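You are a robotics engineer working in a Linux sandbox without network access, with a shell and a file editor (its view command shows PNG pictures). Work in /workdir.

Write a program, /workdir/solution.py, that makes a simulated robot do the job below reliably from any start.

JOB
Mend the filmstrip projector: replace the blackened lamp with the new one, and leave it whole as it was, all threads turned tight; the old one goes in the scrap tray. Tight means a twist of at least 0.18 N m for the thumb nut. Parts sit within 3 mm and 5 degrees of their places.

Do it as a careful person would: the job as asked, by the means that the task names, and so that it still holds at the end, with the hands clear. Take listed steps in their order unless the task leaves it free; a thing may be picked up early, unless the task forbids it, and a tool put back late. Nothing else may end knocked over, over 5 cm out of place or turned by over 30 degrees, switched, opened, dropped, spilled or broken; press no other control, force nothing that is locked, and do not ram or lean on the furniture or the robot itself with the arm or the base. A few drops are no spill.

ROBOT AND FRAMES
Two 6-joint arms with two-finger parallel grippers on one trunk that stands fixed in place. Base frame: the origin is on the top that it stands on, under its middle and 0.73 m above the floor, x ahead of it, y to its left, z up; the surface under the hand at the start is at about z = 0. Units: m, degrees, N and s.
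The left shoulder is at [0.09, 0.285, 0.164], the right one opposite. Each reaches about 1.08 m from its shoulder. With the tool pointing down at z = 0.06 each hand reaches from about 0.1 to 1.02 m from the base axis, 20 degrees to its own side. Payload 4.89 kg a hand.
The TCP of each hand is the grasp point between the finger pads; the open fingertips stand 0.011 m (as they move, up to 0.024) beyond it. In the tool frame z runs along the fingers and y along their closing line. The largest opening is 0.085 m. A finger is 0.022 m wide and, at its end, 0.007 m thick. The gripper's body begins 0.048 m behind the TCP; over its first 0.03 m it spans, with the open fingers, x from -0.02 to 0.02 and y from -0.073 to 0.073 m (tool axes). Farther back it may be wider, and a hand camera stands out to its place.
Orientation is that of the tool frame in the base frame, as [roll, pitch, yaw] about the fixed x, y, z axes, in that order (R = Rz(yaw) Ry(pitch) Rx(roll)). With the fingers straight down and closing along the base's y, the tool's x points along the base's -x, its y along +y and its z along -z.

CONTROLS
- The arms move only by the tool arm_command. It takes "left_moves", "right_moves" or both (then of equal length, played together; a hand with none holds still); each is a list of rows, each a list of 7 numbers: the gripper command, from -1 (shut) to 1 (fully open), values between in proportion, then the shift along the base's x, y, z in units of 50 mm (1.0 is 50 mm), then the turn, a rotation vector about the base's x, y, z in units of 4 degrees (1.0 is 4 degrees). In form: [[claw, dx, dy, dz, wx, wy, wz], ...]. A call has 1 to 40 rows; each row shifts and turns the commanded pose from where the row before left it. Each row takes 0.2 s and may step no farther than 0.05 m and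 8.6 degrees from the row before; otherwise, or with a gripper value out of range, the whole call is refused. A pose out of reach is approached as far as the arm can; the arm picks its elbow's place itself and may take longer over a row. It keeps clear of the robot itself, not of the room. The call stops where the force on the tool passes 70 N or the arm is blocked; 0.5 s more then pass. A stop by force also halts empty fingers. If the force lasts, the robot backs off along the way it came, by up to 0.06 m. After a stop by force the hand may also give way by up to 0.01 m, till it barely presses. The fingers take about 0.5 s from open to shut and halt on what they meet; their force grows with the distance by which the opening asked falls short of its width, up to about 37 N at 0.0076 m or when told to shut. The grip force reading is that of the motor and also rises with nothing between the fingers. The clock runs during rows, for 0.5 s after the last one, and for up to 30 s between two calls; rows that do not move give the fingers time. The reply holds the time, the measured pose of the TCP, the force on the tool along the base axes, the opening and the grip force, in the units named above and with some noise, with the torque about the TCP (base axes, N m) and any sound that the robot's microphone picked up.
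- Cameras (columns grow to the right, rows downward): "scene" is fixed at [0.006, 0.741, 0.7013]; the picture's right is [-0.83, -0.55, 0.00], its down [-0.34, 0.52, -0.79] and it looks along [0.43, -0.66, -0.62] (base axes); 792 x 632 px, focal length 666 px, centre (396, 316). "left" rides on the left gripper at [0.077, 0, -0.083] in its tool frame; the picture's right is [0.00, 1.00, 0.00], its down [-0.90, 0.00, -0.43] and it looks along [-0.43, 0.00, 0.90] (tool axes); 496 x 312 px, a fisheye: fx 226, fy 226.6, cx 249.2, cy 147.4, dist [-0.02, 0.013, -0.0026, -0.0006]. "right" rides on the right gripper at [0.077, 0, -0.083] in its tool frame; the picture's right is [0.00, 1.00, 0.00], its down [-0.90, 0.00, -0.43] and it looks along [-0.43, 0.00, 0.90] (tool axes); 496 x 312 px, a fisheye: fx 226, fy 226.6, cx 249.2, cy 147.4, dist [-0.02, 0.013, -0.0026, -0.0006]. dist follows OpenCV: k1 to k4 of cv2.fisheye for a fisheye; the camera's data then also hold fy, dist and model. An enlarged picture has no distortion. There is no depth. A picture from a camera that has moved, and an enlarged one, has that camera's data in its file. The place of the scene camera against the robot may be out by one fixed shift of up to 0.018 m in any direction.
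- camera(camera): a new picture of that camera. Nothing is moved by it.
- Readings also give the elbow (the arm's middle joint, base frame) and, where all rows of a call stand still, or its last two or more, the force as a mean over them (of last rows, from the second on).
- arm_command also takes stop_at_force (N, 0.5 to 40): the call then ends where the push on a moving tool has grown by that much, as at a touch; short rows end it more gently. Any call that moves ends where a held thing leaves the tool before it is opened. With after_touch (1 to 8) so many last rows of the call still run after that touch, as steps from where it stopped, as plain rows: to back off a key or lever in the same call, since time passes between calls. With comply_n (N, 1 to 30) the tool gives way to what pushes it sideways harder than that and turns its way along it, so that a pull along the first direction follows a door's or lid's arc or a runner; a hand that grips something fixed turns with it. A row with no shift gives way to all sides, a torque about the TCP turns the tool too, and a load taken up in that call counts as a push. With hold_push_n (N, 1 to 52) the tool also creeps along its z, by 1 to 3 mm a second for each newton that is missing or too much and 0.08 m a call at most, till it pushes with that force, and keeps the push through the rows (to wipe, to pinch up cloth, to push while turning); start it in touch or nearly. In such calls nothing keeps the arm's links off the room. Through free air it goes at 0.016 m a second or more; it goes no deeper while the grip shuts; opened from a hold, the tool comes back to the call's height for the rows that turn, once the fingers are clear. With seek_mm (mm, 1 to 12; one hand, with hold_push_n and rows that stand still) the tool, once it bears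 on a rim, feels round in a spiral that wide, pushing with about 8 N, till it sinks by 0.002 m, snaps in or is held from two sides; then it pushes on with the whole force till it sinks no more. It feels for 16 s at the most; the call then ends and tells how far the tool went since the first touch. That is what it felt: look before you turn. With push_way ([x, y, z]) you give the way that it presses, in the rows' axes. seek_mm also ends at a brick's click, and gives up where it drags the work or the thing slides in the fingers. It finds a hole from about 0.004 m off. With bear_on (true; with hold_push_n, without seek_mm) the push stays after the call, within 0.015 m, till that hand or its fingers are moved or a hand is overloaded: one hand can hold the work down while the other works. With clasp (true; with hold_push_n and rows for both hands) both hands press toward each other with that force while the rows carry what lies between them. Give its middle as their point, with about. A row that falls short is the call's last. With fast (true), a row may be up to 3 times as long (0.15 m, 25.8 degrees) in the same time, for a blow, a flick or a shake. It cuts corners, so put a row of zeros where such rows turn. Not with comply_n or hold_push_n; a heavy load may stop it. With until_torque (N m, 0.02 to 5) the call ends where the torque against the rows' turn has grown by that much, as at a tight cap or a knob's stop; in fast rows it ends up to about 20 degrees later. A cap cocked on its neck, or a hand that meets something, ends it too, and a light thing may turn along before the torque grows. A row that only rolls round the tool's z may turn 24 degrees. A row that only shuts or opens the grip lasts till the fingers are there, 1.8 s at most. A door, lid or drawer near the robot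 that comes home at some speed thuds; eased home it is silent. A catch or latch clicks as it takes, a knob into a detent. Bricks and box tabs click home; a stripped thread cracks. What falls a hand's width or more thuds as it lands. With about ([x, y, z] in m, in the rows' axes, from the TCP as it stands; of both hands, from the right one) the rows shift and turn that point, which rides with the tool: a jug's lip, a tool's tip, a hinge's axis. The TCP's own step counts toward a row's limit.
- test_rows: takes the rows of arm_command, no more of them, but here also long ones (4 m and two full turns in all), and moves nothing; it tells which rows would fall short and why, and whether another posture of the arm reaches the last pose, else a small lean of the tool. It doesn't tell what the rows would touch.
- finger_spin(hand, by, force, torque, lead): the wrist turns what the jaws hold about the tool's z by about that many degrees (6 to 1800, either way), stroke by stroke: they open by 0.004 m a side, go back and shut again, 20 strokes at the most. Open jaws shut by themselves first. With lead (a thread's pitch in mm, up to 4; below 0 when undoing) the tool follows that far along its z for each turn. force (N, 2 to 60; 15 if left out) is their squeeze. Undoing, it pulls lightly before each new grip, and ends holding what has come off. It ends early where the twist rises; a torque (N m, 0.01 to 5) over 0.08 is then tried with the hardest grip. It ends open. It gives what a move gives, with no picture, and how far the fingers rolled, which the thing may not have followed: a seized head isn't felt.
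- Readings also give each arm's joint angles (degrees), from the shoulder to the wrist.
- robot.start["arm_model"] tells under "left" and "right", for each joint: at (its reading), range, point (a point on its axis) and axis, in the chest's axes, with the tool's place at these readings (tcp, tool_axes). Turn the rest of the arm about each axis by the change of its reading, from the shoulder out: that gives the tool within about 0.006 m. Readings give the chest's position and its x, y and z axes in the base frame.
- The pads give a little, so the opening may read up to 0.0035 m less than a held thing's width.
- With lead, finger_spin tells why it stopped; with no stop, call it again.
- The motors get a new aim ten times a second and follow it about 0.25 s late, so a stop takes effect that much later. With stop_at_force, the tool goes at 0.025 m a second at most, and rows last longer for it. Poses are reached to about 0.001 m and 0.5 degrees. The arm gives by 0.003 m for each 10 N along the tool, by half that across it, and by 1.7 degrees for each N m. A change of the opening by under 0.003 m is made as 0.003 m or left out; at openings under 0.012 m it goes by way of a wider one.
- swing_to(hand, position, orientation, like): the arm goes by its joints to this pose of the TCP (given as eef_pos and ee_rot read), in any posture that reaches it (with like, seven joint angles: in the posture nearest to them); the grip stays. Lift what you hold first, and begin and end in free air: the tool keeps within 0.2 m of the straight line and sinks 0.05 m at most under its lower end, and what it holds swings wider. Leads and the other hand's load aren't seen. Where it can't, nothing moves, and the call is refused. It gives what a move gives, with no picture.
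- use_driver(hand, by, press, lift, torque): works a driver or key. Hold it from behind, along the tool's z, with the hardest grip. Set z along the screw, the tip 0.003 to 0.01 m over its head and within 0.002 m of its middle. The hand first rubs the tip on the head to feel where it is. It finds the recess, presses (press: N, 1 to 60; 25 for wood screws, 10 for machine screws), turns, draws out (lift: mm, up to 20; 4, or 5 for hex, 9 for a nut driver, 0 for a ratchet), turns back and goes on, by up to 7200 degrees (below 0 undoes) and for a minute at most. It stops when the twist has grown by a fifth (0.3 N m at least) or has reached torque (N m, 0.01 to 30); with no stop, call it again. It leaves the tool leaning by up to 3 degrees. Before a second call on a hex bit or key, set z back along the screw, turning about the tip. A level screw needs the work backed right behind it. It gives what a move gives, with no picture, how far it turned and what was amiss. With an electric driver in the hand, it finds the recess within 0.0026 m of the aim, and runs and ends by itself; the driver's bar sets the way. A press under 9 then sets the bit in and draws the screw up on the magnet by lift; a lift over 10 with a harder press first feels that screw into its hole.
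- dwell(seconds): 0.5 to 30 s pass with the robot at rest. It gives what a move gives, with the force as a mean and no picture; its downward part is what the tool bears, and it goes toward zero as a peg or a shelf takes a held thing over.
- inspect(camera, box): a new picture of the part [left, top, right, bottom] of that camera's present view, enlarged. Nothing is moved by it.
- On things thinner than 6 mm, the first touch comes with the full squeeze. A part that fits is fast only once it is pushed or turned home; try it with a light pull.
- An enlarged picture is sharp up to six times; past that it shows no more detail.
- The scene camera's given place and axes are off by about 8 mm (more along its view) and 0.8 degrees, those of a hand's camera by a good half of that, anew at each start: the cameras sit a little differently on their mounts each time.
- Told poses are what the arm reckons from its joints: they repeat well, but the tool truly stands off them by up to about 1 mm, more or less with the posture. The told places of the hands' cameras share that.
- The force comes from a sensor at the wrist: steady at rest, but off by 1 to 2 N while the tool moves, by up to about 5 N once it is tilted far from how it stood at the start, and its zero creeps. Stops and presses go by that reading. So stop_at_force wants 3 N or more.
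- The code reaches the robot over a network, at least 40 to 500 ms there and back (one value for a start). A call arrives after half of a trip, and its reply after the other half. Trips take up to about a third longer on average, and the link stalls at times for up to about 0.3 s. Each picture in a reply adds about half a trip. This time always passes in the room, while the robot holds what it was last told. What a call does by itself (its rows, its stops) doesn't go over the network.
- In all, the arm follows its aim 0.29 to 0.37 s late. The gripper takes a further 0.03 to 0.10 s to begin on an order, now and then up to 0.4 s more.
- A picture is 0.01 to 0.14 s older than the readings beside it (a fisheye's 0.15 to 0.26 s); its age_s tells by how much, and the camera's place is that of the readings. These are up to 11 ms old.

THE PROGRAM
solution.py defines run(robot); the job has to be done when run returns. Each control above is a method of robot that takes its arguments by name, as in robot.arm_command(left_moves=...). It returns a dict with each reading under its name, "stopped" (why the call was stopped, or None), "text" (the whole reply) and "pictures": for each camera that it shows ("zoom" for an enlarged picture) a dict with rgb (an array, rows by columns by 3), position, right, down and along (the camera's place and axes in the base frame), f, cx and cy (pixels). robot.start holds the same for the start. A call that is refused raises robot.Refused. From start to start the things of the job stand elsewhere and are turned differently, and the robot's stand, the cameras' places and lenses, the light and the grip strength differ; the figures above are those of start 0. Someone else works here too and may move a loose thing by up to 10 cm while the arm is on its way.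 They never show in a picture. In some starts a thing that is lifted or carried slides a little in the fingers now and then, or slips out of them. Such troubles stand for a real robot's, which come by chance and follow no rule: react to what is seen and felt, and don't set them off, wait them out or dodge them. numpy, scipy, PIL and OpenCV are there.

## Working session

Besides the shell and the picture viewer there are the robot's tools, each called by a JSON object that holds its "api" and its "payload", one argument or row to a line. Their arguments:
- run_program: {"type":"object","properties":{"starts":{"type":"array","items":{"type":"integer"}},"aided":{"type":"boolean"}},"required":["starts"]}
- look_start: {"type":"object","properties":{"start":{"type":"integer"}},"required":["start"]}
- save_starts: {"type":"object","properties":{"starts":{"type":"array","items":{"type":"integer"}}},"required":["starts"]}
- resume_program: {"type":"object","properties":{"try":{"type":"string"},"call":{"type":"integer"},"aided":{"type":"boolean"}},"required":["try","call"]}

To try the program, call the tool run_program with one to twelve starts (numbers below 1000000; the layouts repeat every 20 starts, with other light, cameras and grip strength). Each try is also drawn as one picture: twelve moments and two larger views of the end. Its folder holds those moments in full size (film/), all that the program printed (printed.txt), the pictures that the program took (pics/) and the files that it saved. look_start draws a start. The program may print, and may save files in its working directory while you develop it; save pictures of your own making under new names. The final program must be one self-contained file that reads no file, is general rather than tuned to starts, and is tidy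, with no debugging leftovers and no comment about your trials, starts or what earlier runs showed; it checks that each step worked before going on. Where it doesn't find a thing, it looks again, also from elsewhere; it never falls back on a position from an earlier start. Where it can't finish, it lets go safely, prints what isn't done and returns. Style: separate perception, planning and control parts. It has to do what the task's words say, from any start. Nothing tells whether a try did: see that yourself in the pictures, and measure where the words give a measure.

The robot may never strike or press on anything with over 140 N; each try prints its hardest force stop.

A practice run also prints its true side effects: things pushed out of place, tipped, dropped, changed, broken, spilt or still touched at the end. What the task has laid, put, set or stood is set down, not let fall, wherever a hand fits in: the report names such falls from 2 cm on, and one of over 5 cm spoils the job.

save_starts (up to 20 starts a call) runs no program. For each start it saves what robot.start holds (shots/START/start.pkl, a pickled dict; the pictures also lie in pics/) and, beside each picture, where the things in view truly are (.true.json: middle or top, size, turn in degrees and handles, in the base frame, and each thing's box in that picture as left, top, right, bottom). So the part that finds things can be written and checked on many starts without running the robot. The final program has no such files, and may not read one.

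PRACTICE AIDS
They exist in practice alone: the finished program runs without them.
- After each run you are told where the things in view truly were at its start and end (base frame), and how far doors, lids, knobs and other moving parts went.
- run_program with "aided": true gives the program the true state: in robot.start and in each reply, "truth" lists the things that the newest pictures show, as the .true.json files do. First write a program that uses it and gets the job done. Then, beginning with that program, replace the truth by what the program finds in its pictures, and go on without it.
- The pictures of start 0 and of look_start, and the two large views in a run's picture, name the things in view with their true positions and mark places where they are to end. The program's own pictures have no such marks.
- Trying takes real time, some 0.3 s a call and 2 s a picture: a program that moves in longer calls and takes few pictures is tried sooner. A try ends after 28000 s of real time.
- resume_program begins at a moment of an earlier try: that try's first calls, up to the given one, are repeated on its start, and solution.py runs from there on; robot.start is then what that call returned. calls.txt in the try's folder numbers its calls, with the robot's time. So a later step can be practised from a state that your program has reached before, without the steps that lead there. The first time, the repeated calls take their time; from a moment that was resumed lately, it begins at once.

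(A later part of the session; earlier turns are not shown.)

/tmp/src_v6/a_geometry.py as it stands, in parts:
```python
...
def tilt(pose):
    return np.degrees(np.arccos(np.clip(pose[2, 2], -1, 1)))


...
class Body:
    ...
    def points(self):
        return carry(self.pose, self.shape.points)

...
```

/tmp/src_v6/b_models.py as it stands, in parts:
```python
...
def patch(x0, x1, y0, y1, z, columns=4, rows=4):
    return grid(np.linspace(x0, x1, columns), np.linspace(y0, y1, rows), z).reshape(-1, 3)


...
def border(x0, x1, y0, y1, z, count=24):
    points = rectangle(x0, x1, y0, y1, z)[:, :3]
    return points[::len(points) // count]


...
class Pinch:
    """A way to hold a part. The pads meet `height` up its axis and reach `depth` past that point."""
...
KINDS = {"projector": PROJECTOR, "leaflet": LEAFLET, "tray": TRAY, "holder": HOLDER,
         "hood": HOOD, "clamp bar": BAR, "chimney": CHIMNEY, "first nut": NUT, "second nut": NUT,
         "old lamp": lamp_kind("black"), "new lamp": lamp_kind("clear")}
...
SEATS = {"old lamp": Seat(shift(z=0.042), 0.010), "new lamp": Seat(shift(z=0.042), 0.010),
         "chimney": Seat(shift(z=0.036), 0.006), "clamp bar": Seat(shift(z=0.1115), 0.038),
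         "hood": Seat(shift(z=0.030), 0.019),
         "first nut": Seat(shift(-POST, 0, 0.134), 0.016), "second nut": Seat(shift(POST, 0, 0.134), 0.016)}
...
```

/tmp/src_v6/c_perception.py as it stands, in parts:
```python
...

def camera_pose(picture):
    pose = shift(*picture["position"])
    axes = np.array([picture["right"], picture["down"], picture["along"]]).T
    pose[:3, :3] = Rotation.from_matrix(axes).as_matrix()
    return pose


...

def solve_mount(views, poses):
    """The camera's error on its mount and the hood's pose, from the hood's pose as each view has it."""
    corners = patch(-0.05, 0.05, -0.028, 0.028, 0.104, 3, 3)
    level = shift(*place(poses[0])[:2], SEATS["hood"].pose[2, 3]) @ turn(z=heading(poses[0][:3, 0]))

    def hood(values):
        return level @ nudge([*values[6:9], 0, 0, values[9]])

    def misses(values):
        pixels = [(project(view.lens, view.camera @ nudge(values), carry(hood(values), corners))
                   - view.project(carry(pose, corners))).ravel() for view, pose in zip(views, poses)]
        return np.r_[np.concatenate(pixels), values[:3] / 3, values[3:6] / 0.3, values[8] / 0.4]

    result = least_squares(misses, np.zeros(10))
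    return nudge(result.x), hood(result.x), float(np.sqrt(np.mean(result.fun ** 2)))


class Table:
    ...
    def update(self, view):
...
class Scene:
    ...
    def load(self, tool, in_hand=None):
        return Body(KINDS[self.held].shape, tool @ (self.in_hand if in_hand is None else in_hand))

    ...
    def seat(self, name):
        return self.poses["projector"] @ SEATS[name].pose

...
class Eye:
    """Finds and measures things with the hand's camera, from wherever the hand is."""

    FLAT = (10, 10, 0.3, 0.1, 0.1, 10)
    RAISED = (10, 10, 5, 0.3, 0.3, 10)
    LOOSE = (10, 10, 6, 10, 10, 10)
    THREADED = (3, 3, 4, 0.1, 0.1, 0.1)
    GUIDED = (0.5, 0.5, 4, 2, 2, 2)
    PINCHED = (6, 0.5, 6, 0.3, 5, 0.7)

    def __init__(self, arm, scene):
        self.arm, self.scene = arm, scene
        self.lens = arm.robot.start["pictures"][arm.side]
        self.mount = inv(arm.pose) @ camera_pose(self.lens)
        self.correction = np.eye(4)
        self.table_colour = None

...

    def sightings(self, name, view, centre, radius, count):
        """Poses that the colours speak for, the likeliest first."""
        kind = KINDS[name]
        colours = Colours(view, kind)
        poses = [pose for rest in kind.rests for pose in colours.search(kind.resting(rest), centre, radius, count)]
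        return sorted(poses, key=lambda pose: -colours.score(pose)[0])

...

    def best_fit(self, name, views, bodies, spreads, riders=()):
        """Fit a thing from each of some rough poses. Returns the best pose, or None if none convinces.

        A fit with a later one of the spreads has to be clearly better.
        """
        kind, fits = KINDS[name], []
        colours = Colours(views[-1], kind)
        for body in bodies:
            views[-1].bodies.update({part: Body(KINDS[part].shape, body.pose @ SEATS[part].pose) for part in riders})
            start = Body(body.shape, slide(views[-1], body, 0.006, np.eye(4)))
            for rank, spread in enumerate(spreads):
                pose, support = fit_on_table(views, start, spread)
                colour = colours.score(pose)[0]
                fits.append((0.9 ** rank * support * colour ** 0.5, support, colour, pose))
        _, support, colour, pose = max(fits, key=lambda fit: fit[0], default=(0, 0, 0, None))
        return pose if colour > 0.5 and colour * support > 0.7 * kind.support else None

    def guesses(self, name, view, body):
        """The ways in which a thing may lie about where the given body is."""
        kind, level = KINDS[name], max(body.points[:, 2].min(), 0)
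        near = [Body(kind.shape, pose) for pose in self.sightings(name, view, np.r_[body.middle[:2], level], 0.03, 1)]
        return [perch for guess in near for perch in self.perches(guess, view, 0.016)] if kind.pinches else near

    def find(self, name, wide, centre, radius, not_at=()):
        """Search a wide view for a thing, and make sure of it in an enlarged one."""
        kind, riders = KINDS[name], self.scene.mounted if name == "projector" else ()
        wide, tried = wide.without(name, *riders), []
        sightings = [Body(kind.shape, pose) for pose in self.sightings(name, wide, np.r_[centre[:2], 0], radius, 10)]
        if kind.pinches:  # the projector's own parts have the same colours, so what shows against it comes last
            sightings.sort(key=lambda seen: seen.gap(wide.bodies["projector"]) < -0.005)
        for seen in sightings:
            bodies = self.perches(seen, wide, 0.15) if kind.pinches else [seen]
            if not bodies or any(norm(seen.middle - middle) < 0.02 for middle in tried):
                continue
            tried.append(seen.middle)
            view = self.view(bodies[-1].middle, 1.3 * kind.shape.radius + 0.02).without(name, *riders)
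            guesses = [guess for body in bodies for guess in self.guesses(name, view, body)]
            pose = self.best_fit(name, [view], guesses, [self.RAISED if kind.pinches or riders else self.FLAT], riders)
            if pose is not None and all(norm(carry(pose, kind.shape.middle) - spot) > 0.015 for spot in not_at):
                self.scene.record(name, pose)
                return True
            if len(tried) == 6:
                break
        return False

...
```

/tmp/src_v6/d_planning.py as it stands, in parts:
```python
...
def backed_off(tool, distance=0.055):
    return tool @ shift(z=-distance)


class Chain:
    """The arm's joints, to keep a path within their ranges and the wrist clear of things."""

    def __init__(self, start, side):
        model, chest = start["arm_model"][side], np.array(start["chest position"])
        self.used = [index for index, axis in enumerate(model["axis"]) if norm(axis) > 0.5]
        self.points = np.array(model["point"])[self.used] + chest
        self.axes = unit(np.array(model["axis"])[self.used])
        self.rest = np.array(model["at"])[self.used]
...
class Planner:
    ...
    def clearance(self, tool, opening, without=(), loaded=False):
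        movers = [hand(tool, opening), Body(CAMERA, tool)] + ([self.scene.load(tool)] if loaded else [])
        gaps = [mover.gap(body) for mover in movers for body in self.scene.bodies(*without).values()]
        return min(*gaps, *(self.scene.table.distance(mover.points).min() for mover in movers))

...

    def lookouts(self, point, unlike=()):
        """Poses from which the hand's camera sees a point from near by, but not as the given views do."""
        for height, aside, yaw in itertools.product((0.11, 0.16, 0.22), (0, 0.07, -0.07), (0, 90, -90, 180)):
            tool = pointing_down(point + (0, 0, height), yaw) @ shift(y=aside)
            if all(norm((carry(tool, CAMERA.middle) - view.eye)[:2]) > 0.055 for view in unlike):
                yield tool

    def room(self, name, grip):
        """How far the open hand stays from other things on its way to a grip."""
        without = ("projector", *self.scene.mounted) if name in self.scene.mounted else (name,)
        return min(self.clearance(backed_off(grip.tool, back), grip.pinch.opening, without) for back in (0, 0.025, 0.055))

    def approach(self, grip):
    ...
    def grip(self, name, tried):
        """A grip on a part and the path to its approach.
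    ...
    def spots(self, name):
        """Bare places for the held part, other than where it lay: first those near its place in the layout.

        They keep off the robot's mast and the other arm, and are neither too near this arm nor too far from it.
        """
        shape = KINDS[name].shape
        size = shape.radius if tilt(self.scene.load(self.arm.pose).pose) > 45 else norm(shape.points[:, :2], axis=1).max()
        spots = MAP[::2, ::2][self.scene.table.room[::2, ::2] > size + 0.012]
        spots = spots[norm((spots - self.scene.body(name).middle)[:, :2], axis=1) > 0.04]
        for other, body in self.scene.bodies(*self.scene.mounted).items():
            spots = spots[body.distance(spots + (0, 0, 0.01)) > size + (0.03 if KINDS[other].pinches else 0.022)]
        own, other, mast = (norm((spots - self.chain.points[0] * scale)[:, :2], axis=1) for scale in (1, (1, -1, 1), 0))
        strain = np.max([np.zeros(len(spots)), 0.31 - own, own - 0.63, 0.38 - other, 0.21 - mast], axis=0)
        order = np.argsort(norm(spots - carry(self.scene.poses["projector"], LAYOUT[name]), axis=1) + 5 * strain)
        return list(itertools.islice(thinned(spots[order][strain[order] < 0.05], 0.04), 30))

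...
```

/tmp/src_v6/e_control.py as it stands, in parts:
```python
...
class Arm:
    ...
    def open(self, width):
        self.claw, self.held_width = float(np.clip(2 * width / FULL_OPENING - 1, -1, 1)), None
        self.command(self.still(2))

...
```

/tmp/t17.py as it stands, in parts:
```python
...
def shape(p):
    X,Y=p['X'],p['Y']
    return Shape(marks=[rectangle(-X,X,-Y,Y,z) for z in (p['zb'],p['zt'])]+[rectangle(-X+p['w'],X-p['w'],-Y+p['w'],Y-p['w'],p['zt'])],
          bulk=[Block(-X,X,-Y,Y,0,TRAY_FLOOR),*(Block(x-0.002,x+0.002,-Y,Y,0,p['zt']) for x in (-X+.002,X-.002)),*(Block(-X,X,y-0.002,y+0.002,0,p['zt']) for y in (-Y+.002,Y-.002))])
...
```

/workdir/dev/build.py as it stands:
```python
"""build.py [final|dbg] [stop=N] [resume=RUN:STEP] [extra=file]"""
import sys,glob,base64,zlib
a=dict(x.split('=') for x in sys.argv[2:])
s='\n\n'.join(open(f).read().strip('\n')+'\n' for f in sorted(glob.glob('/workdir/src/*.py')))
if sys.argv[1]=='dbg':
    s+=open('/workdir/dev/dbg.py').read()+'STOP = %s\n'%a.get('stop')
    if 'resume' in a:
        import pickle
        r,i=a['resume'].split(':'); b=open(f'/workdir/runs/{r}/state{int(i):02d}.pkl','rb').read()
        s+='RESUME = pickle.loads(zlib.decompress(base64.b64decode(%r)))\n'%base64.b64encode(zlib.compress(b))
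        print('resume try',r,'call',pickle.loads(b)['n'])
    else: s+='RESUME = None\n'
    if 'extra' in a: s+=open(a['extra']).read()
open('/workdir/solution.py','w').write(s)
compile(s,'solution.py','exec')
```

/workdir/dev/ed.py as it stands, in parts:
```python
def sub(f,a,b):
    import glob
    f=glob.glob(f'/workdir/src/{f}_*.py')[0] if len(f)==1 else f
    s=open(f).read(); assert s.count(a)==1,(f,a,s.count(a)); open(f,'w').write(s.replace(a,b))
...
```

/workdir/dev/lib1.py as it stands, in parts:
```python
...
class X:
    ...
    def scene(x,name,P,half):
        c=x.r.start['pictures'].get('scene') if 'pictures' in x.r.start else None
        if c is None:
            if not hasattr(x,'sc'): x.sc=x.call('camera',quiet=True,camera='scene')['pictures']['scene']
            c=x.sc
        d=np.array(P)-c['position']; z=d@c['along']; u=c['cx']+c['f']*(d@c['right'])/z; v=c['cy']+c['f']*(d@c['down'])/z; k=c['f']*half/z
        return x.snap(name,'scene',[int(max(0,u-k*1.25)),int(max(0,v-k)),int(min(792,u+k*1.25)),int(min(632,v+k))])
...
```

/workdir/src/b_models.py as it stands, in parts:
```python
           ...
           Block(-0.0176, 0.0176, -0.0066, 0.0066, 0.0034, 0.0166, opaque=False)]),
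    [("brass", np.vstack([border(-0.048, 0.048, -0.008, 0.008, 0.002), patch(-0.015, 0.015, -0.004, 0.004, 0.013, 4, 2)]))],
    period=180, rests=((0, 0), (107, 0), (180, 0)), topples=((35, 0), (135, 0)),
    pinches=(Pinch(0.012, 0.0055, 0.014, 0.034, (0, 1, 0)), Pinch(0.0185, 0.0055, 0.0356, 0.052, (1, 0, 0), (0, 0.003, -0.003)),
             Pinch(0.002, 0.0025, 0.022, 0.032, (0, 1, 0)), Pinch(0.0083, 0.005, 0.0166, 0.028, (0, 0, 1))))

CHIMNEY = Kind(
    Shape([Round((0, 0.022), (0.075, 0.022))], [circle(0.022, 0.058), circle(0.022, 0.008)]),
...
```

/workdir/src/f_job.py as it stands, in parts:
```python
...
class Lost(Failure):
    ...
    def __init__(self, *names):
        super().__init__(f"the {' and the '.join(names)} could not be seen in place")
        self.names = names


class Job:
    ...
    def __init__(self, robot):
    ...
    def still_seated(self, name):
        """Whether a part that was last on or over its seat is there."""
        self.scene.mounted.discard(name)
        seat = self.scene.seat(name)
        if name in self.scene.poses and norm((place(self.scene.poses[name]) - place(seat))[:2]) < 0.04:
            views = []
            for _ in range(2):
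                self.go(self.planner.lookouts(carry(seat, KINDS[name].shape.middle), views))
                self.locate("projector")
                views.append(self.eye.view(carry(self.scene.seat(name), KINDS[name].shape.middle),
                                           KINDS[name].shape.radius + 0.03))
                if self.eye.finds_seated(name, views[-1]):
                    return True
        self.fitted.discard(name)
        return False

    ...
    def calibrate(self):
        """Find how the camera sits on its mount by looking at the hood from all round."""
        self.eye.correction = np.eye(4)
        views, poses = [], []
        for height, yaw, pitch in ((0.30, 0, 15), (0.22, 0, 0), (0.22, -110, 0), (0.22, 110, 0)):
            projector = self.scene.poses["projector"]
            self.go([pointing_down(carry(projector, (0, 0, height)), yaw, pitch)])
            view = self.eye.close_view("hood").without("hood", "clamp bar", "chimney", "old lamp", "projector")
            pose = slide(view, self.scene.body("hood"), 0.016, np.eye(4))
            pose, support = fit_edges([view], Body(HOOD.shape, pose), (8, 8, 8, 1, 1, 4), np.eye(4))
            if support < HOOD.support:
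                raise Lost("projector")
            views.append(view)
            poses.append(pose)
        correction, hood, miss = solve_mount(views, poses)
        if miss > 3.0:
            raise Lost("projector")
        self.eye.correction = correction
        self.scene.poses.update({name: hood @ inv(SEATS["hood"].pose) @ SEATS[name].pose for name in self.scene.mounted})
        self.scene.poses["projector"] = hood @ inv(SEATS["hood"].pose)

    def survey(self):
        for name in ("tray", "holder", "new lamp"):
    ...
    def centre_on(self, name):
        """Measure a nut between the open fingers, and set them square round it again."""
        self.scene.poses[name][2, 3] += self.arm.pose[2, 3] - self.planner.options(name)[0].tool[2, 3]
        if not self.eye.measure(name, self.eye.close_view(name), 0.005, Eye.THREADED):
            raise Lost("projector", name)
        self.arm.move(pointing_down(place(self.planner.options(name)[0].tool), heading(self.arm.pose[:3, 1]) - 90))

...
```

```bash
cd /workdir && cat > /tmp/e.py <<'EOF'
exec(open('dev/ed.py').read())
import re, textwrap
sub('b', '''    [("brass", np.vstack([border(-0.048, 0.048, -0.008, 0.008, 0.002), patch(-0.015, 0.015, -0.004, 0.004, 0.013, 4, 2)]))],''',
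'''    [("brass", np.vstack([border(-0.048, 0.048, -0.008, 0.008, 0.002),
                          patch(-0.015, 0.015, -0.004, 0.004, 0.013, 4, 2)]))],''')
sub('b', '''    pinches=(Pinch(0.012, 0.0055, 0.014, 0.034, (0, 1, 0)), Pinch(0.0185, 0.0055, 0.0356, 0.052, (1, 0, 0), (0, 0.003, -0.003)),
             Pinch(0.002, 0.0025, 0.022, 0.032, (0, 1, 0)), Pinch(0.0083, 0.005, 0.0166, 0.028, (0, 0, 1))))''',
'''    pinches=(Pinch(0.012, 0.0055, 0.014, 0.034, (0, 1, 0)),
             Pinch(0.0185, 0.0055, 0.0356, 0.052, (1, 0, 0), (0, 0.003, -0.003)),
             Pinch(0.002, 0.0025, 0.022, 0.032, (0, 1, 0)),
             Pinch(0.0083, 0.005, 0.0166, 0.028, (0, 0, 1))))''')
sub('d', '''        return min(self.clearance(backed_off(grip.tool, back), grip.pinch.opening, without) for back in (0, 0.025, 0.055))''',
'''        return min(self.clearance(backed_off(grip.tool, back), grip.pinch.opening, without)
                   for back in (0, 0.025, 0.055))''')
sub('d', '''        shape = KINDS[name].shape
        size = shape.radius if tilt(self.scene.load(self.arm.pose).pose) > 45 else norm(shape.points[:, :2], axis=1).max()
''', '''        shape, lying = KINDS[name].shape, tilt(self.scene.load(self.arm.pose).pose) > 45
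        size = shape.radius if lying else norm(shape.points[:, :2], axis=1).max()
''')
sub('f', '''        self.scene.poses.update({name: hood @ inv(SEATS["hood"].pose) @ SEATS[name].pose for name in self.scene.mounted})
        self.scene.poses["projector"] = hood @ inv(SEATS["hood"].pose)
''', '''        self.scene.poses["projector"] = hood @ inv(SEATS["hood"].pose)
        self.scene.poses.update({name: self.scene.seat(name) for name in self.scene.mounted})
''')

# methods that need no object become plain functions
p='src/c_perception.py'; s=open(p).read()
a=s.index('    def sightings(self'); b=s.index('    def find(self')
block=s[a:b]; s=s[:a]+s[b:]
block=textwrap.dedent(block).replace('(self, ','(').replace('self.RAISED','RAISED')
block=block.replace('self.sightings','sightings').replace('self.perches','perches')
block=re.sub(r'\n\ndef ', '\n\n\ndef ', block).rstrip('\n')+'\n\n\n'
s=s.replace('def solve_mount(', block+'def solve_mount(')
s=s.replace('''        sightings = [Body(kind.shape, pose) for pose in self.sightings(name''','''        likely = [Body(kind.shape, pose) for pose in sightings(name''')
s=s.replace('            sightings.sort(','            likely.sort(').replace('for seen in sightings:','for seen in likely:')
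s=s.replace('''            guesses = [guess for body in bodies for guess in self.guesses(name, view, body)]
            pose = self.best_fit(name, [view], guesses,''','''            rough = [guess for body in bodies for guess in guesses(name, view, body)]
            pose = best_fit(name, [view], rough,''')
s=s.replace('self.perches','perches').replace('self.best_fit','best_fit').replace('self.guesses','guesses')
s=s.replace('''[body, *guesses(name, views[-1], body)],
                             [self.RAISED, self.LOOSE])''','''[body, *guesses(name, views[-1], body)], [self.RAISED, self.LOOSE])''')
# the spreads become documented module constants
a=s.index('    FLAT = (10'); b=s.index('    def __init__(self, arm, scene):',a)
s=s[:a]+s[b:]
s=s.replace('''

def camera_pose(''','''
# How far a thing may be from its guessed pose: millimetres along, and degrees about, x, y and z.
FLAT = (10, 10, 0.3, 0.1, 0.1, 10)  # standing on a known level
RAISED = (10, 10, 5, 0.3, 0.3, 10)  # standing on something
LOOSE = (10, 10, 6, 10, 10, 10)  # lying anyhow
THREADED = (3, 3, 4, 0.1, 0.1, 0.1)  # on a post
GUIDED = (0.5, 0.5, 4, 2, 2, 2)  # on its way into its seat
PINCHED = (6, 0.5, 6, 0.3, 5, 0.7)  # between the fingers, in the tool's axes


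def camera_pose(''',1)
s=re.sub(r'(self|Eye)\.(FLAT|RAISED|LOOSE|THREADED|GUIDED|PINCHED)',r'\2',s)
open(p,'w').write(s)
sub('f','Eye.THREADED','THREADED')

p='src/d_planning.py'; s=open(p).read()
a=s.index('    def lookouts(self'); b=s.index('    def room(self')
block=textwrap.dedent(s[a:b]).replace('(self, ','(').rstrip('\n')+'\n\n\n'; s=s[:a]+s[b:]
s=s.replace('class Chain:',block+'class Chain:')
open(p,'w').write(s)
p='src/f_job.py'; s=open(p).read().replace('self.planner.lookouts','lookouts'); open(p,'w').write(s)
EOF
python /tmp/e.py; python dev/build.py final; awk 'length>120{print FILENAME": "FNR": "length}' src/*.py; python dev/unused.py; diff /tmp/src_v6/c_perception.py src/c_perception.py; diff /tmp/src_v6/d_planning.py src/d_planning.py; python -c "import solution"
```

```text
unused ['_', 'run']
undefined set()
8a9,16
> # How far a thing may be from its guessed pose: millimetres along, and degrees about, x, y and z.
> FLAT = (10, 10, 0.3, 0.1, 0.1, 10)  # standing on a known level
> RAISED = (10, 10, 5, 0.3, 0.3, 10)  # standing on something
> LOOSE = (10, 10, 6, 10, 10, 10)  # lying anyhow
> THREADED = (3, 3, 4, 0.1, 0.1, 0.1)  # on a post
> GUIDED = (0.5, 0.5, 4, 2, 2, 2)  # on its way into its seat
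> PINCHED = (6, 0.5, 6, 0.3, 5, 0.7)  # between the fingers, in the tool's axes
> 
243c251,297
<     return fit_edges(views, Body(body.shape, shift(*way * depth / way[2]) @ pose), Eye.FLAT, np.eye(4))
---
>     return fit_edges(views, Body(body.shape, shift(*way * depth / way[2]) @ pose), FLAT, np.eye(4))
> 
> 
> def sightings(name, view, centre, radius, count):
>     """Poses that the colours speak for, the likeliest first."""
>     kind = KINDS[name]
>     colours = Colours(view, kind)
>     poses = [pose for rest in kind.rests for pose in colours.search(kind.resting(rest), centre, radius, count)]
>     return sorted(poses, key=lambda pose: -colours.score(pose)[0])
> 
> 
> def perches(body, view, height):
>     """The places on the line of sight, up to that much higher, where something would bear the body."""
>     def free(pose):
>         return all(Body(body.shape, pose).gap(other) > -0.0025
>                    for name, other in view.bodies.items() if name in SUPPORTS)
> 
>     way = (view.eye - body.middle) / (view.eye - body.middle)[2]
>     poses = [shift(*rise * way) @ body.pose for rise in np.arange(0, height, 0.002)]
>     clear = [free(pose) for pose in poses]
>     return [Body(body.shape, pose) for index, pose in enumerate(poses)
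>             if clear[index] and (index == 0 or not clear[index - 1] and not free(shift(z=-0.005) @ pose))]
> 
> 
> def best_fit(name, views, bodies, spreads, riders=()):
>     """Fit a thing from each of some rough poses. Returns the best pose, or None if none convinces.
> 
>     A fit with a later one of the spreads has to be clearly better.
>     """
>     kind, fits = KINDS[name], []
>     colours = Colours(views[-1], kind)
>     for body in bodies:
>         views[-1].bodies.update({part: Body(KINDS[part].shape, body.pose @ SEATS[part].pose) for part in riders})
>         start = Body(body.shape, slide(views[-1], body, 0.006, np.eye(4)))
>         for rank, spread in enumerate(spreads):
>             pose, support = fit_on_table(views, start, spread)
>             colour = colours.score(pose)[0]
>             fits.append((0.9 ** rank * support * colour ** 0.5, support, colour, pose))
>     _, support, colour, pose = max(fits, key=lambda fit: fit[0], default=(0, 0, 0, None))
>     return pose if colour > 0.5 and colour * support > 0.7 * kind.support else None
> 
> 
> def guesses(name, view, body):
>     """The ways in which a thing may lie about where the given body is."""
>     kind, level = KINDS[name], max(body.points[:, 2].min(), 0)
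>     near = [Body(kind.shape, pose) for pose in sightings(name, view, np.r_[body.middle[:2], level], 0.03, 1)]
>     return [perch for guess in near for perch in perches(guess, view, 0.016)] if kind.pinches else near
329,335d382
<     FLAT = (10, 10, 0.3, 0.1, 0.1, 10)
<     RAISED = (10, 10, 5, 0.3, 0.3, 10)
<     LOOSE = (10, 10, 6, 10, 10, 10)
<     THREADED = (3, 3, 4, 0.1, 0.1, 0.1)
<     GUIDED = (0.5, 0.5, 4, 2, 2, 2)
<     PINCHED = (6, 0.5, 6, 0.3, 5, 0.7)
< 
387c434
<             fits.append(fit_edges([view], Body(load.shape, pose), self.PINCHED, tool))
---
>             fits.append(fit_edges([view], Body(load.shape, pose), PINCHED, tool))
395,436d441
<     def sightings(self, name, view, centre, radius, count):
<         """Poses that the colours speak for, the likeliest first."""
<         kind = KINDS[name]
<         colours = Colours(view, kind)
<         poses = [pose for rest in kind.rests for pose in colours.search(kind.resting(rest), centre, radius, count)]
<         return sorted(poses, key=lambda pose: -colours.score(pose)[0])
< 
<     def perches(self, body, view, height):
<         """The places on the line of sight, up to that much higher, where something would bear the body."""
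<         def free(pose):
<             return all(Body(body.shape, pose).gap(other) > -0.0025
<                        for name, other in view.bodies.items() if name in SUPPORTS)
< 
<         way = (view.eye - body.middle) / (view.eye - body.middle)[2]
<         poses = [shift(*rise * way) @ body.pose for rise in np.arange(0, height, 0.002)]
<         clear = [free(pose) for pose in poses]
<         return [Body(body.shape, pose) for index, pose in enumerate(poses)
<                 if clear[index] and (index == 0 or not clear[index - 1] and not free(shift(z=-0.005) @ pose))]
< 
<     def best_fit(self, name, views, bodies, spreads, riders=()):
<         """Fit a thing from each of some rough poses. Returns the best pose, or None if none convinces.
< 
<         A fit with a later one of the spreads has to be clearly better.
<         """
<         kind, fits = KINDS[name], []
<         colours = Colours(views[-1], kind)
<         for body in bodies:
<             views[-1].bodies.update({part: Body(KINDS[part].shape, body.pose @ SEATS[part].pose) for part in riders})
<             start = Body(body.shape, slide(views[-1], body, 0.006, np.eye(4)))
<             for rank, spread in enumerate(spreads):
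<                 pose, support = fit_on_table(views, start, spread)
<                 colour = colours.score(pose)[0]
<                 fits.append((0.9 ** rank * support * colour ** 0.5, support, colour, pose))
<         _, support, colour, pose = max(fits, key=lambda fit: fit[0], default=(0, 0, 0, None))
<         return pose if colour > 0.5 and colour * support > 0.7 * kind.support else None
< 
<     def guesses(self, name, view, body):
<         """The ways in which a thing may lie about where the given body is."""
<         kind, level = KINDS[name], max(body.points[:, 2].min(), 0)
<         near = [Body(kind.shape, pose) for pose in self.sightings(name, view, np.r_[body.middle[:2], level], 0.03, 1)]
<         return [perch for guess in near for perch in self.perches(guess, view, 0.016)] if kind.pinches else near
< 
441c446
<         sightings = [Body(kind.shape, pose) for pose in self.sightings(name, wide, np.r_[centre[:2], 0], radius, 10)]
---
>         likely = [Body(kind.shape, pose) for pose in sightings(name, wide, np.r_[centre[:2], 0], radius, 10)]
443,445c448,450
<             sightings.sort(key=lambda seen: seen.gap(wide.bodies["projector"]) < -0.005)
<         for seen in sightings:
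<             bodies = self.perches(seen, wide, 0.15) if kind.pinches else [seen]
---
>             likely.sort(key=lambda seen: seen.gap(wide.bodies["projector"]) < -0.005)
>         for seen in likely:
>             bodies = perches(seen, wide, 0.15) if kind.pinches else [seen]
450,451c455,456
<             guesses = [guess for body in bodies for guess in self.guesses(name, view, body)]
<             pose = self.best_fit(name, [view], guesses, [self.RAISED if kind.pinches or riders else self.FLAT], riders)
---
>             rough = [guess for body in bodies for guess in guesses(name, view, body)]
>             pose = best_fit(name, [view], rough, [RAISED if kind.pinches or riders else FLAT], riders)
462,463c467
<         pose = self.best_fit(name, views, [body, *self.guesses(name, views[-1], body)],
<                              [self.RAISED, self.LOOSE])
---
>         pose = best_fit(name, views, [body, *guesses(name, views[-1], body)], [RAISED, LOOSE])
471c475
<         pose, support = max((fit_edges([view], Body(kind.shape, shift(z=rise) @ seat), self.GUIDED, np.eye(4))
---
>         pose, support = max((fit_edges([view], Body(kind.shape, shift(z=rise) @ seat), GUIDED, np.eye(4))
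42a43,50
> def lookouts(point, unlike=()):
>     """Poses from which the hand's camera sees a point from near by, but not as the given views do."""
>     for height, aside, yaw in itertools.product((0.11, 0.16, 0.22), (0, 0.07, -0.07), (0, 90, -90, 180)):
>         tool = pointing_down(point + (0, 0, height), yaw) @ shift(y=aside)
>         if all(norm((carry(tool, CAMERA.middle) - view.eye)[:2]) > 0.055 for view in unlike):
>             yield tool
> 
> 
235,241d242
<     def lookouts(self, point, unlike=()):
<         """Poses from which the hand's camera sees a point from near by, but not as the given views do."""
<         for height, aside, yaw in itertools.product((0.11, 0.16, 0.22), (0, 0.07, -0.07), (0, 90, -90, 180)):
<             tool = pointing_down(point + (0, 0, height), yaw) @ shift(y=aside)
<             if all(norm((carry(tool, CAMERA.middle) - view.eye)[:2]) > 0.055 for view in unlike):
<                 yield tool
< 
245c246,247
<         return min(self.clearance(backed_off(grip.tool, back), grip.pinch.opening, without) for back in (0, 0.025, 0.055))
---
>         return min(self.clearance(backed_off(grip.tool, back), grip.pinch.opening, without)
>                    for back in (0, 0.025, 0.055))
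292,293c294,295
<         shape = KINDS[name].shape
<         size = shape.radius if tilt(self.scene.load(self.arm.pose).pose) > 45 else norm(shape.points[:, :2], axis=1).max()
---
>         shape, lying = KINDS[name].shape, tilt(self.scene.load(self.arm.pose).pose) > 45
>         size = shape.radius if lying else norm(shape.points[:, :2], axis=1).max()
```

```bash
cd /workdir && rm -rf __pycache__; cp -r src /tmp/src_v7; python dev/build.py final; df -h /workdir | tail -1
```

```text
/dev/vda        252G  7.4G   74G  10% /
```

{"api": "run_program", "payload": {
  "starts": [2004,2005,2006,2007,2008,2009,2010,2011,2012,2013,2014,2015]
}}

```text
start 2004: the program ran to its end; ended at 870 s after 384 calls; force stops 0; side effects: none; picture: runs/034_start2004/film.png
truly, at the start (base frame, m): filmstrip projector middle [0.33, 0.065, 0.075], turned -90.0 degrees; lamp hood middle [0.33, 0.12, 0.082], turned -90.0 degrees; new lamp middle [0.236, -0.184, 0.015], turned -132.0 degrees; thumb nut middle [0.288, 0.12, 0.141], turned -90.0 degrees; thumb nut middle [0.372, 0.12, 0.141], turned -90.0 degrees; scrap tray top [0.418, -0.198, 0.004], turned -89.0 degrees; projector leaflet middle [0.598, 0.039, 0.133], turned -91.0 degrees; scrap tray middle [0.418, -0.198, 0.011], turned -89.0 degrees; lamp holder middle [0.302, -0.198, 0.011], turned -69.0 degrees
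truly, at the end (base frame, m): filmstrip projector middle [0.33, 0.065, 0.075], turned -90.0 degrees; lamp chimney middle [0.33, 0.12, 0.074], turned -90.0 degrees; brass clamp bar middle [0.325, 0.124, 0.142], turned -91.0 degrees; lamp hood middle [0.384, 0.407, 0.052], turned -90.0 degrees; new lamp middle [0.208, -0.048, 0.031], turned -74.0 degrees; thumb nut middle [0.216, 0.056, 0.007], turned -60.0 degrees; thumb nut middle [0.207, 0.136, 0.007], turned 75.0 degrees; blackened lamp middle [0.33, 0.12, 0.073], turned -90.0 degrees; scrap tray top [0.418, -0.198, 0.004], turned -89.0 degrees; projector leaflet middle [0.598, 0.039, 0.133], turned -91.0 degrees; scrap tray middle [0.418, -0.198, 0.011], turned -89.0 degrees; lamp holder middle [0.302, -0.198, 0.011], turned -69.0 degrees
Trying to take the clamp bar off: the part slipped out of the fingers.
Trying to take the clamp bar off: the projector and the clamp bar could not be seen in place.
Trying to take the clamp bar off: the projector and the clamp bar could not be seen in place.
Trying to take the clamp bar off: the projector and the clamp bar could not be seen in place.
Trying to take the clamp bar off: the projector and the clamp bar could not be seen in place.
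Trying to take the clamp bar off: the projector and the clamp bar could not be seen in place.
Trying to take the clamp bar off: the clamp bar could not be seen in place.
Trying to take the clamp bar off: the projector and the clamp bar could not be seen in place.
Not done: take the clamp bar off; take the chimney off; put the old lamp in the scrap tray; fit the new lamp; fit the chimney; fit the clamp bar; fit the hood; screw the second nut tight; screw the first nut tight; check the work

start 2005: the program ran to its end; ended at 1621 s after 565 calls; force stops 0; side effects: none; picture: runs/034_start2005/film.png
truly, at the start (base frame, m): filmstrip projector middle [0.33, 0.065, 0.075], turned -90.0 degrees; lamp hood middle [0.33, 0.12, 0.082], turned -90.0 degrees; new lamp middle [0.252, -0.188, 0.023], turned 113.0 degrees; thumb nut middle [0.288, 0.12, 0.141], turned -90.0 degrees; thumb nut middle [0.372, 0.12, 0.141], turned -90.0 degrees; scrap tray top [0.392, -0.207, 0.004], turned -101.0 degrees; scrap tray middle [0.392, -0.207, 0.011], turned -101.0 degrees; projector leaflet middle [0.559, 0.129, 0.133], turned -97.0 degrees; lamp holder middle [0.27, -0.161, 0.011], turned -93.0 degrees
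truly, at the end (base frame, m): filmstrip projector middle [0.329, 0.066, 0.075], turned -90.0 degrees; lamp hood middle [0.329, 0.121, 0.082], turned -90.0 degrees; thumb nut middle [0.287, 0.12, 0.141], turned -84.0 degrees; thumb nut middle [0.371, 0.121, 0.141], turned -110.0 degrees; blackened lamp middle [0.393, -0.207, 0.035], turned -90.0 degrees; scrap tray top [0.392, -0.207, 0.004], turned -101.0 degrees; projector leaflet middle [0.559, 0.129, 0.133], turned -97.0 degrees; lamp holder middle [0.27, -0.161, 0.011], turned -93.0 degrees; scrap tray middle [0.392, -0.207, 0.011], turned -101.0 degrees
Trying to fit the hood: the hood could not be seen in place.
The lamp is replaced and the projector is whole again.

start 2006: the program ran to its end; ended at 1538 s after 542 calls; force stops 0; side effects: none; picture: runs/034_start2006/film.png
truly, at the start (base frame, m): filmstrip projector middle [0.33, 0.065, 0.075], turned -90.0 degrees; lamp hood middle [0.33, 0.12, 0.082], turned -90.0 degrees; new lamp middle [0.225, -0.22, 0.015], turned -124.0 degrees; thumb nut middle [0.288, 0.12, 0.141], turned -90.0 degrees; thumb nut middle [0.372, 0.12, 0.141], turned -90.0 degrees; scrap tray top [0.439, -0.163, 0.004], turned -77.0 degrees; projector leaflet middle [0.561, 0.155, 0.133], turned -85.0 degrees; scrap tray middle [0.439, -0.163, 0.011], turned -77.0 degrees; lamp holder middle [0.286, -0.206, 0.011], turned -101.0 degrees
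truly, at the end (base frame, m): filmstrip projector middle [0.329, 0.066, 0.075], turned -90.0 degrees; lamp hood middle [0.328, 0.121, 0.082], turned -90.0 degrees; thumb nut middle [0.287, 0.12, 0.141], turned -82.0 degrees; thumb nut middle [0.371, 0.121, 0.141], turned -112.0 degrees; blackened lamp middle [0.439, -0.164, 0.035], turned -90.0 degrees; scrap tray top [0.439, -0.163, 0.004], turned -77.0 degrees; projector leaflet middle [0.561, 0.155, 0.133], turned -85.0 degrees; scrap tray middle [0.439, -0.163, 0.011], turned -77.0 degrees; lamp holder middle [0.286, -0.206, 0.011], turned -101.0 degrees
Trying to screw the first nut tight: the first nut could not be seen in place.
The lamp is replaced and the projector is whole again.

start 2007: the program ran to its end; ended at 1579 s after 527 calls; force stops 0; side effects: none; picture: runs/034_start2007/film.png
truly, at the start (base frame, m): filmstrip projector middle [0.33, 0.065, 0.075], turned -90.0 degrees; lamp hood middle [0.33, 0.12, 0.082], turned -90.0 degrees; new lamp middle [0.369, -0.212, 0.012], turned 145.0 degrees; thumb nut middle [0.288, 0.12, 0.141], turned -90.0 degrees; thumb nut middle [0.372, 0.12, 0.141], turned -90.0 degrees; scrap tray top [0.438, -0.202, 0.004], turned -115.0 degrees; projector leaflet middle [0.555, 0.16, 0.133], turned -91.0 degrees; scrap tray middle [0.438, -0.202, 0.011], turned -115.0 degrees
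truly, at the end (base frame, m): filmstrip projector middle [0.329, 0.066, 0.075], turned -89.0 degrees; lamp hood middle [0.328, 0.12, 0.082], turned -89.0 degrees; thumb nut middle [0.286, 0.12, 0.141], turned 2.0 degrees; thumb nut middle [0.37, 0.121, 0.141], turned -80.0 degrees; blackened lamp middle [0.438, -0.202, 0.035], turned -104.0 degrees; scrap tray top [0.438, -0.202, 0.004], turned -115.0 degrees; projector leaflet middle [0.555, 0.16, 0.133], turned -91.0 degrees; scrap tray middle [0.438, -0.202, 0.011], turned -115.0 degrees; lamp holder middle [0.277, -0.194, 0.011], turned -110.0 degrees
Trying to screw the first nut tight: the first nut could not be seen in place.
The lamp is replaced and the projector is whole again.

start 2008: the program ran to its end; ended at 1460 s after 566 calls; force stops 0; side effects: none; picture: runs/034_start2008/film.png
truly, at the start (base frame, m): filmstrip projector middle [0.33, 0.065, 0.075], turned -90.0 degrees; lamp hood middle [0.33, 0.12, 0.082], turned -90.0 degrees; new lamp middle [0.317, -0.152, 0.022], turned -144.0 degrees; thumb nut middle [0.288, 0.12, 0.141], turned -90.0 degrees; thumb nut middle [0.372, 0.12, 0.141], turned -90.0 degrees; scrap tray top [0.431, -0.226, 0.004], turned -90.0 degrees; scrap tray middle [0.431, -0.226, 0.011], turned -90.0 degrees; projector leaflet middle [0.563, 0.108, 0.133], turned -91.0 degrees; lamp holder middle [0.281, -0.184, 0.011], turned -91.0 degrees; yellow shirt middle [0.317, -0.379, 0.024], its own corners (two of the hem, then the upper outer ends) [[0.221, -0.366, 0.005], [0.403, -0.291, 0.003], [0.36, -0.354, 0.008], [0.323, -0.434, 0.003]], the middle of its top edge [0.293, -0.313, 0.001], 20% lying open
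truly, at the end (base frame, m): filmstrip projector middle [0.329, 0.065, 0.075], turned -90.0 degrees; lamp hood middle [0.329, 0.12, 0.082], turned -90.0 degrees; thumb nut middle [0.287, 0.12, 0.141], turned -82.0 degrees; thumb nut middle [0.371, 0.121, 0.141], turned 58.0 degrees; blackened lamp middle [0.43, -0.227, 0.035], turned -90.0 degrees; scrap tray top [0.431, -0.226, 0.004], turned -90.0 degrees; projector leaflet middle [0.563, 0.108, 0.133], turned -91.0 degrees; lamp holder middle [0.281, -0.184, 0.011], turned -91.0 degrees; scrap tray middle [0.431, -0.226, 0.011], turned -90.0 degrees
Trying to calibrate the camera: the projector could not be seen in place.
Trying to calibrate the camera: the projector could not be seen in place.
Trying to fit the new lamp: the new lamp could not be seen in place.
Trying to check the work: the old lamp could not be seen in place.
The lamp is replaced and the projector is whole again.

start 2009: the program ran to its end; ended at 1498 s after 493 calls; force stops 0; side effects: none; picture: runs/034_start2009/film.png
truly, at the start (base frame, m): filmstrip projector middle [0.33, 0.065, 0.075], turned -90.0 degrees; lamp hood middle [0.33, 0.12, 0.082], turned -90.0 degrees; new lamp middle [0.321, -0.161, 0.023], turned -37.0 degrees; thumb nut middle [0.288, 0.12, 0.141], turned -90.0 degrees; thumb nut middle [0.372, 0.12, 0.141], turned -90.0 degrees; scrap tray top [0.453, -0.178, 0.004], turned -69.0 degrees; projector leaflet middle [0.556, 0.127, 0.133], turned -93.0 degrees; scrap tray middle [0.453, -0.178, 0.011], turned -69.0 degrees
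truly, at the end (base frame, m): filmstrip projector middle [0.329, 0.066, 0.075], turned -90.0 degrees; lamp hood middle [0.328, 0.121, 0.082], turned -90.0 degrees; thumb nut middle [0.287, 0.12, 0.141], turned -72.0 degrees; thumb nut middle [0.371, 0.121, 0.141], turned -117.0 degrees; blackened lamp middle [0.453, -0.177, 0.035], turned -91.0 degrees; scrap tray top [0.453, -0.178, 0.004], turned -69.0 degrees; projector leaflet middle [0.556, 0.127, 0.133], turned -93.0 degrees; scrap tray middle [0.453, -0.178, 0.011], turned -69.0 degrees; lamp holder middle [0.292, -0.186, 0.011], turned -77.0 degrees
Trying to fit the hood: the hood could not be seen in place.
The lamp is replaced and the projector is whole again.

start 2010: the program ran to its end; ended at 1589 s after 493 calls; force stops 0; side effects: none; picture: runs/034_start2010/film.png
truly, at the start (base frame, m): filmstrip projector middle [0.33, 0.065, 0.075], turned -90.0 degrees; lamp hood middle [0.33, 0.12, 0.082], turned -90.0 degrees; new lamp middle [0.282, -0.241, 0.012], turned -92.0 degrees; thumb nut middle [0.288, 0.12, 0.141], turned -90.0 degrees; thumb nut middle [0.372, 0.12, 0.141], turned -90.0 degrees; scrap tray top [0.409, -0.19, 0.004], turned -97.0 degrees; projector leaflet middle [0.56, 0.15, 0.133], turned -103.0 degrees; scrap tray middle [0.409, -0.19, 0.011], turned -97.0 degrees; checked cloth middle [0.33, 0.577, 0.022], its own corners [[0.297, 0.488, 0.001], [0.413, 0.552, 0.001], [0.428, 0.579, 0.001], [0.192, 0.629, 0.001]], 28% lying open
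truly, at the end (base frame, m): filmstrip projector middle [0.329, 0.065, 0.075], turned -90.0 degrees; lamp hood middle [0.329, 0.12, 0.082], turned -89.0 degrees; thumb nut middle [0.287, 0.12, 0.141], turned -77.0 degrees; thumb nut middle [0.371, 0.121, 0.141], turned -69.0 degrees; blackened lamp middle [0.41, -0.19, 0.035], turned -90.0 degrees; scrap tray top [0.409, -0.19, 0.004], turned -97.0 degrees; projector leaflet middle [0.56, 0.15, 0.133], turned -103.0 degrees; scrap tray middle [0.409, -0.19, 0.011], turned -97.0 degrees; lamp holder middle [0.266, -0.171, 0.011], turned -63.0 degrees
The lamp is replaced and the projector is whole again.

start 2011: the program ran to its end; ended at 1288 s after 475 calls; force stops 0; side effects: none; picture: runs/034_start2011/film.png
truly, at the start (base frame, m): filmstrip projector middle [0.33, 0.065, 0.075], turned -90.0 degrees; lamp hood middle [0.33, 0.12, 0.082], turned -90.0 degrees; new lamp middle [0.329, -0.188, 0.022], turned 171.0 degrees; thumb nut middle [0.288, 0.12, 0.141], turned -90.0 degrees; thumb nut middle [0.372, 0.12, 0.141], turned -90.0 degrees; scrap tray top [0.423, -0.194, 0.004], turned -75.0 degrees; projector leaflet middle [0.581, 0.118, 0.133], turned -95.0 degrees; scrap tray middle [0.423, -0.194, 0.011], turned -75.0 degrees; checked cloth middle [0.329, 0.577, 0.022], its own corners [[0.297, 0.488, 0.001], [0.413, 0.552, 0.001], [0.427, 0.58, 0.001], [0.192, 0.629, 0.001]], 28% lying open; lamp holder middle [0.29, -0.193, 0.011], turned -108.0 degrees
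truly, at the end (base frame, m): filmstrip projector middle [0.329, 0.066, 0.075], turned -90.0 degrees; lamp hood middle [0.328, 0.121, 0.082], turned -89.0 degrees; thumb nut middle [0.286, 0.12, 0.141], turned -77.0 degrees; thumb nut middle [0.37, 0.121, 0.141], turned 64.0 degrees; blackened lamp middle [0.423, -0.194, 0.035], turned -90.0 degrees; scrap tray top [0.423, -0.194, 0.004], turned -75.0 degrees; projector leaflet middle [0.581, 0.118, 0.133], turned -95.0 degrees; scrap tray middle [0.423, -0.194, 0.011], turned -75.0 degrees; lamp holder middle [0.29, -0.193, 0.011], turned -108.0 degrees
The lamp is replaced and the projector is whole again.

start 2012: the program ran to its end; ended at 1330 s after 491 calls; force stops 0; side effects: none; picture: runs/034_start2012/film.png
truly, at the start (base frame, m): filmstrip projector middle [0.33, 0.065, 0.075], turned -90.0 degrees; lamp hood middle [0.33, 0.12, 0.082], turned -90.0 degrees; new lamp middle [0.279, -0.2, 0.023], turned 50.0 degrees; thumb nut middle [0.288, 0.12, 0.141], turned -90.0 degrees; thumb nut middle [0.372, 0.12, 0.141], turned -90.0 degrees; scrap tray top [0.446, -0.197, 0.004], turned -107.0 degrees; scrap tray middle [0.446, -0.197, 0.011], turned -107.0 degrees; projector leaflet middle [0.575, 0.098, 0.133], turned -89.0 degrees; lamp holder middle [0.268, -0.165, 0.011], turned -115.0 degrees; yellow shirt middle [0.317, -0.379, 0.024], its own corners (two of the hem, then the upper outer ends) [[0.221, -0.366, 0.005], [0.403, -0.291, 0.003], [0.36, -0.355, 0.008], [0.323, -0.434, 0.003]], the middle of its top edge [0.293, -0.313, 0.001], 20% lying open; checked cloth middle [0.33, 0.577, 0.022], its own corners [[0.297, 0.488, 0.001], [0.413, 0.552, 0.001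], [0.428, 0.579, 0.001], [0.192, 0.629, 0.001]], 28% lying open
truly, at the end (base frame, m): filmstrip projector middle [0.329, 0.066, 0.075], turned -89.0 degrees; lamp hood middle [0.328, 0.12, 0.082], turned -90.0 degrees; thumb nut middle [0.286, 0.12, 0.141], turned -84.0 degrees; thumb nut middle [0.37, 0.121, 0.141], turned -110.0 degrees; blackened lamp middle [0.446, -0.197, 0.035], turned -76.0 degrees; scrap tray top [0.446, -0.197, 0.004], turned -107.0 degrees; projector leaflet middle [0.575, 0.098, 0.133], turned -89.0 degrees; lamp holder middle [0.268, -0.165, 0.011], turned -115.0 degrees; scrap tray middle [0.446, -0.197, 0.011], turned -107.0 degrees
The lamp is replaced and the projector is whole again.

start 2013: the program ran to its end; ended at 1477 s after 442 calls; force stops 0; side effects: none; picture: runs/034_start2013/film.png
truly, at the start (base frame, m): filmstrip projector middle [0.33, 0.065, 0.075], turned -90.0 degrees; lamp hood middle [0.33, 0.12, 0.082], turned -90.0 degrees; new lamp middle [0.286, -0.163, 0.017], turned 76.0 degrees; thumb nut middle [0.288, 0.12, 0.141], turned -90.0 degrees; thumb nut middle [0.372, 0.12, 0.141], turned -90.0 degrees; scrap tray top [0.45, -0.205, 0.004], turned -118.0 degrees; projector leaflet middle [0.6, 0.105, 0.133], turned -90.0 degrees; scrap tray middle [0.45, -0.205, 0.011], turned -118.0 degrees; lamp holder middle [0.256, -0.214, 0.011], turned -106.0 degrees
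truly, at the end (base frame, m): filmstrip projector middle [0.329, 0.065, 0.075], turned -90.0 degrees; lamp hood middle [0.329, 0.12, 0.082], turned -90.0 degrees; thumb nut middle [0.287, 0.12, 0.141], turned -80.0 degrees; thumb nut middle [0.371, 0.121, 0.141], turned -21.0 degrees; blackened lamp middle [0.45, -0.206, 0.035], turned -89.0 degrees; scrap tray top [0.45, -0.205, 0.004], turned -118.0 degrees; projector leaflet middle [0.6, 0.105, 0.133], turned -90.0 degrees; scrap tray middle [0.45, -0.205, 0.011], turned -118.0 degrees; lamp holder middle [0.256, -0.214, 0.011], turned -106.0 degrees
The lamp is replaced and the projector is whole again.

start 2014: the program ran to its end; ended at 1573 s after 483 calls; force stops 0; side effects: none; picture: runs/034_start2014/film.png
truly, at the start (base frame, m): filmstrip projector middle [0.33, 0.065, 0.075], turned -90.0 degrees; lamp hood middle [0.33, 0.12, 0.082], turned -90.0 degrees; new lamp middle [0.285, -0.278, 0.013], turned 104.0 degrees; thumb nut middle [0.288, 0.12, 0.141], turned -90.0 degrees; thumb nut middle [0.372, 0.12, 0.141], turned -90.0 degrees; scrap tray top [0.452, -0.198, 0.004], turned -84.0 degrees; projector leaflet middle [0.563, 0.175, 0.133], turned -84.0 degrees; scrap tray middle [0.452, -0.198, 0.011], turned -84.0 degrees; lamp holder middle [0.296, -0.173, 0.011], turned -79.0 degrees
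truly, at the end (base frame, m): filmstrip projector middle [0.329, 0.065, 0.075], turned -90.0 degrees; lamp hood middle [0.329, 0.12, 0.082], turned -89.0 degrees; thumb nut middle [0.287, 0.12, 0.141], turned -82.0 degrees; thumb nut middle [0.371, 0.121, 0.141], turned -19.0 degrees; blackened lamp middle [0.452, -0.198, 0.035], turned -90.0 degrees; scrap tray top [0.452, -0.198, 0.004], turned -84.0 degrees; projector leaflet middle [0.563, 0.175, 0.133], turned -84.0 degrees; lamp holder middle [0.296, -0.173, 0.011], turned -79.0 degrees; scrap tray middle [0.452, -0.198, 0.011], turned -84.0 degrees
Trying to fit the chimney: the chimney could not be seen in place.
The lamp is replaced and the projector is whole again.

start 2015: the program ran to its end; ended at 1342 s after 467 calls; force stops 0; side effects: none; picture: runs/034_start2015/film.png
truly, at the start (base frame, m): filmstrip projector middle [0.33, 0.065, 0.075], turned -90.0 degrees; lamp hood middle [0.33, 0.12, 0.082], turned -90.0 degrees; new lamp middle [0.318, -0.164, 0.012], turned 78.0 degrees; thumb nut middle [0.288, 0.12, 0.141], turned -90.0 degrees; thumb nut middle [0.372, 0.12, 0.141], turned -90.0 degrees; scrap tray top [0.418, -0.205, 0.004], turned -85.0 degrees; projector leaflet middle [0.559, 0.133, 0.133], turned -103.0 degrees; scrap tray middle [0.418, -0.205, 0.011], turned -85.0 degrees; lamp holder middle [0.285, -0.213, 0.011], turned -98.0 degrees
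truly, at the end (base frame, m): filmstrip projector middle [0.329, 0.065, 0.075], turned -90.0 degrees; lamp hood middle [0.328, 0.121, 0.082], turned -90.0 degrees; thumb nut middle [0.287, 0.12, 0.141], turned -85.0 degrees; thumb nut middle [0.371, 0.121, 0.141], turned -105.0 degrees; blackened lamp middle [0.419, -0.204, 0.035], turned -90.0 degrees; scrap tray top [0.419, -0.205, 0.004], turned -86.0 degrees; projector leaflet middle [0.559, 0.133, 0.133], turned -103.0 degrees; scrap tray middle [0.419, -0.205, 0.011], turned -86.0 degrees; lamp holder middle [0.285, -0.213, 0.011], turned -98.0 degrees
The lamp is replaced and the projector is whole again.
```

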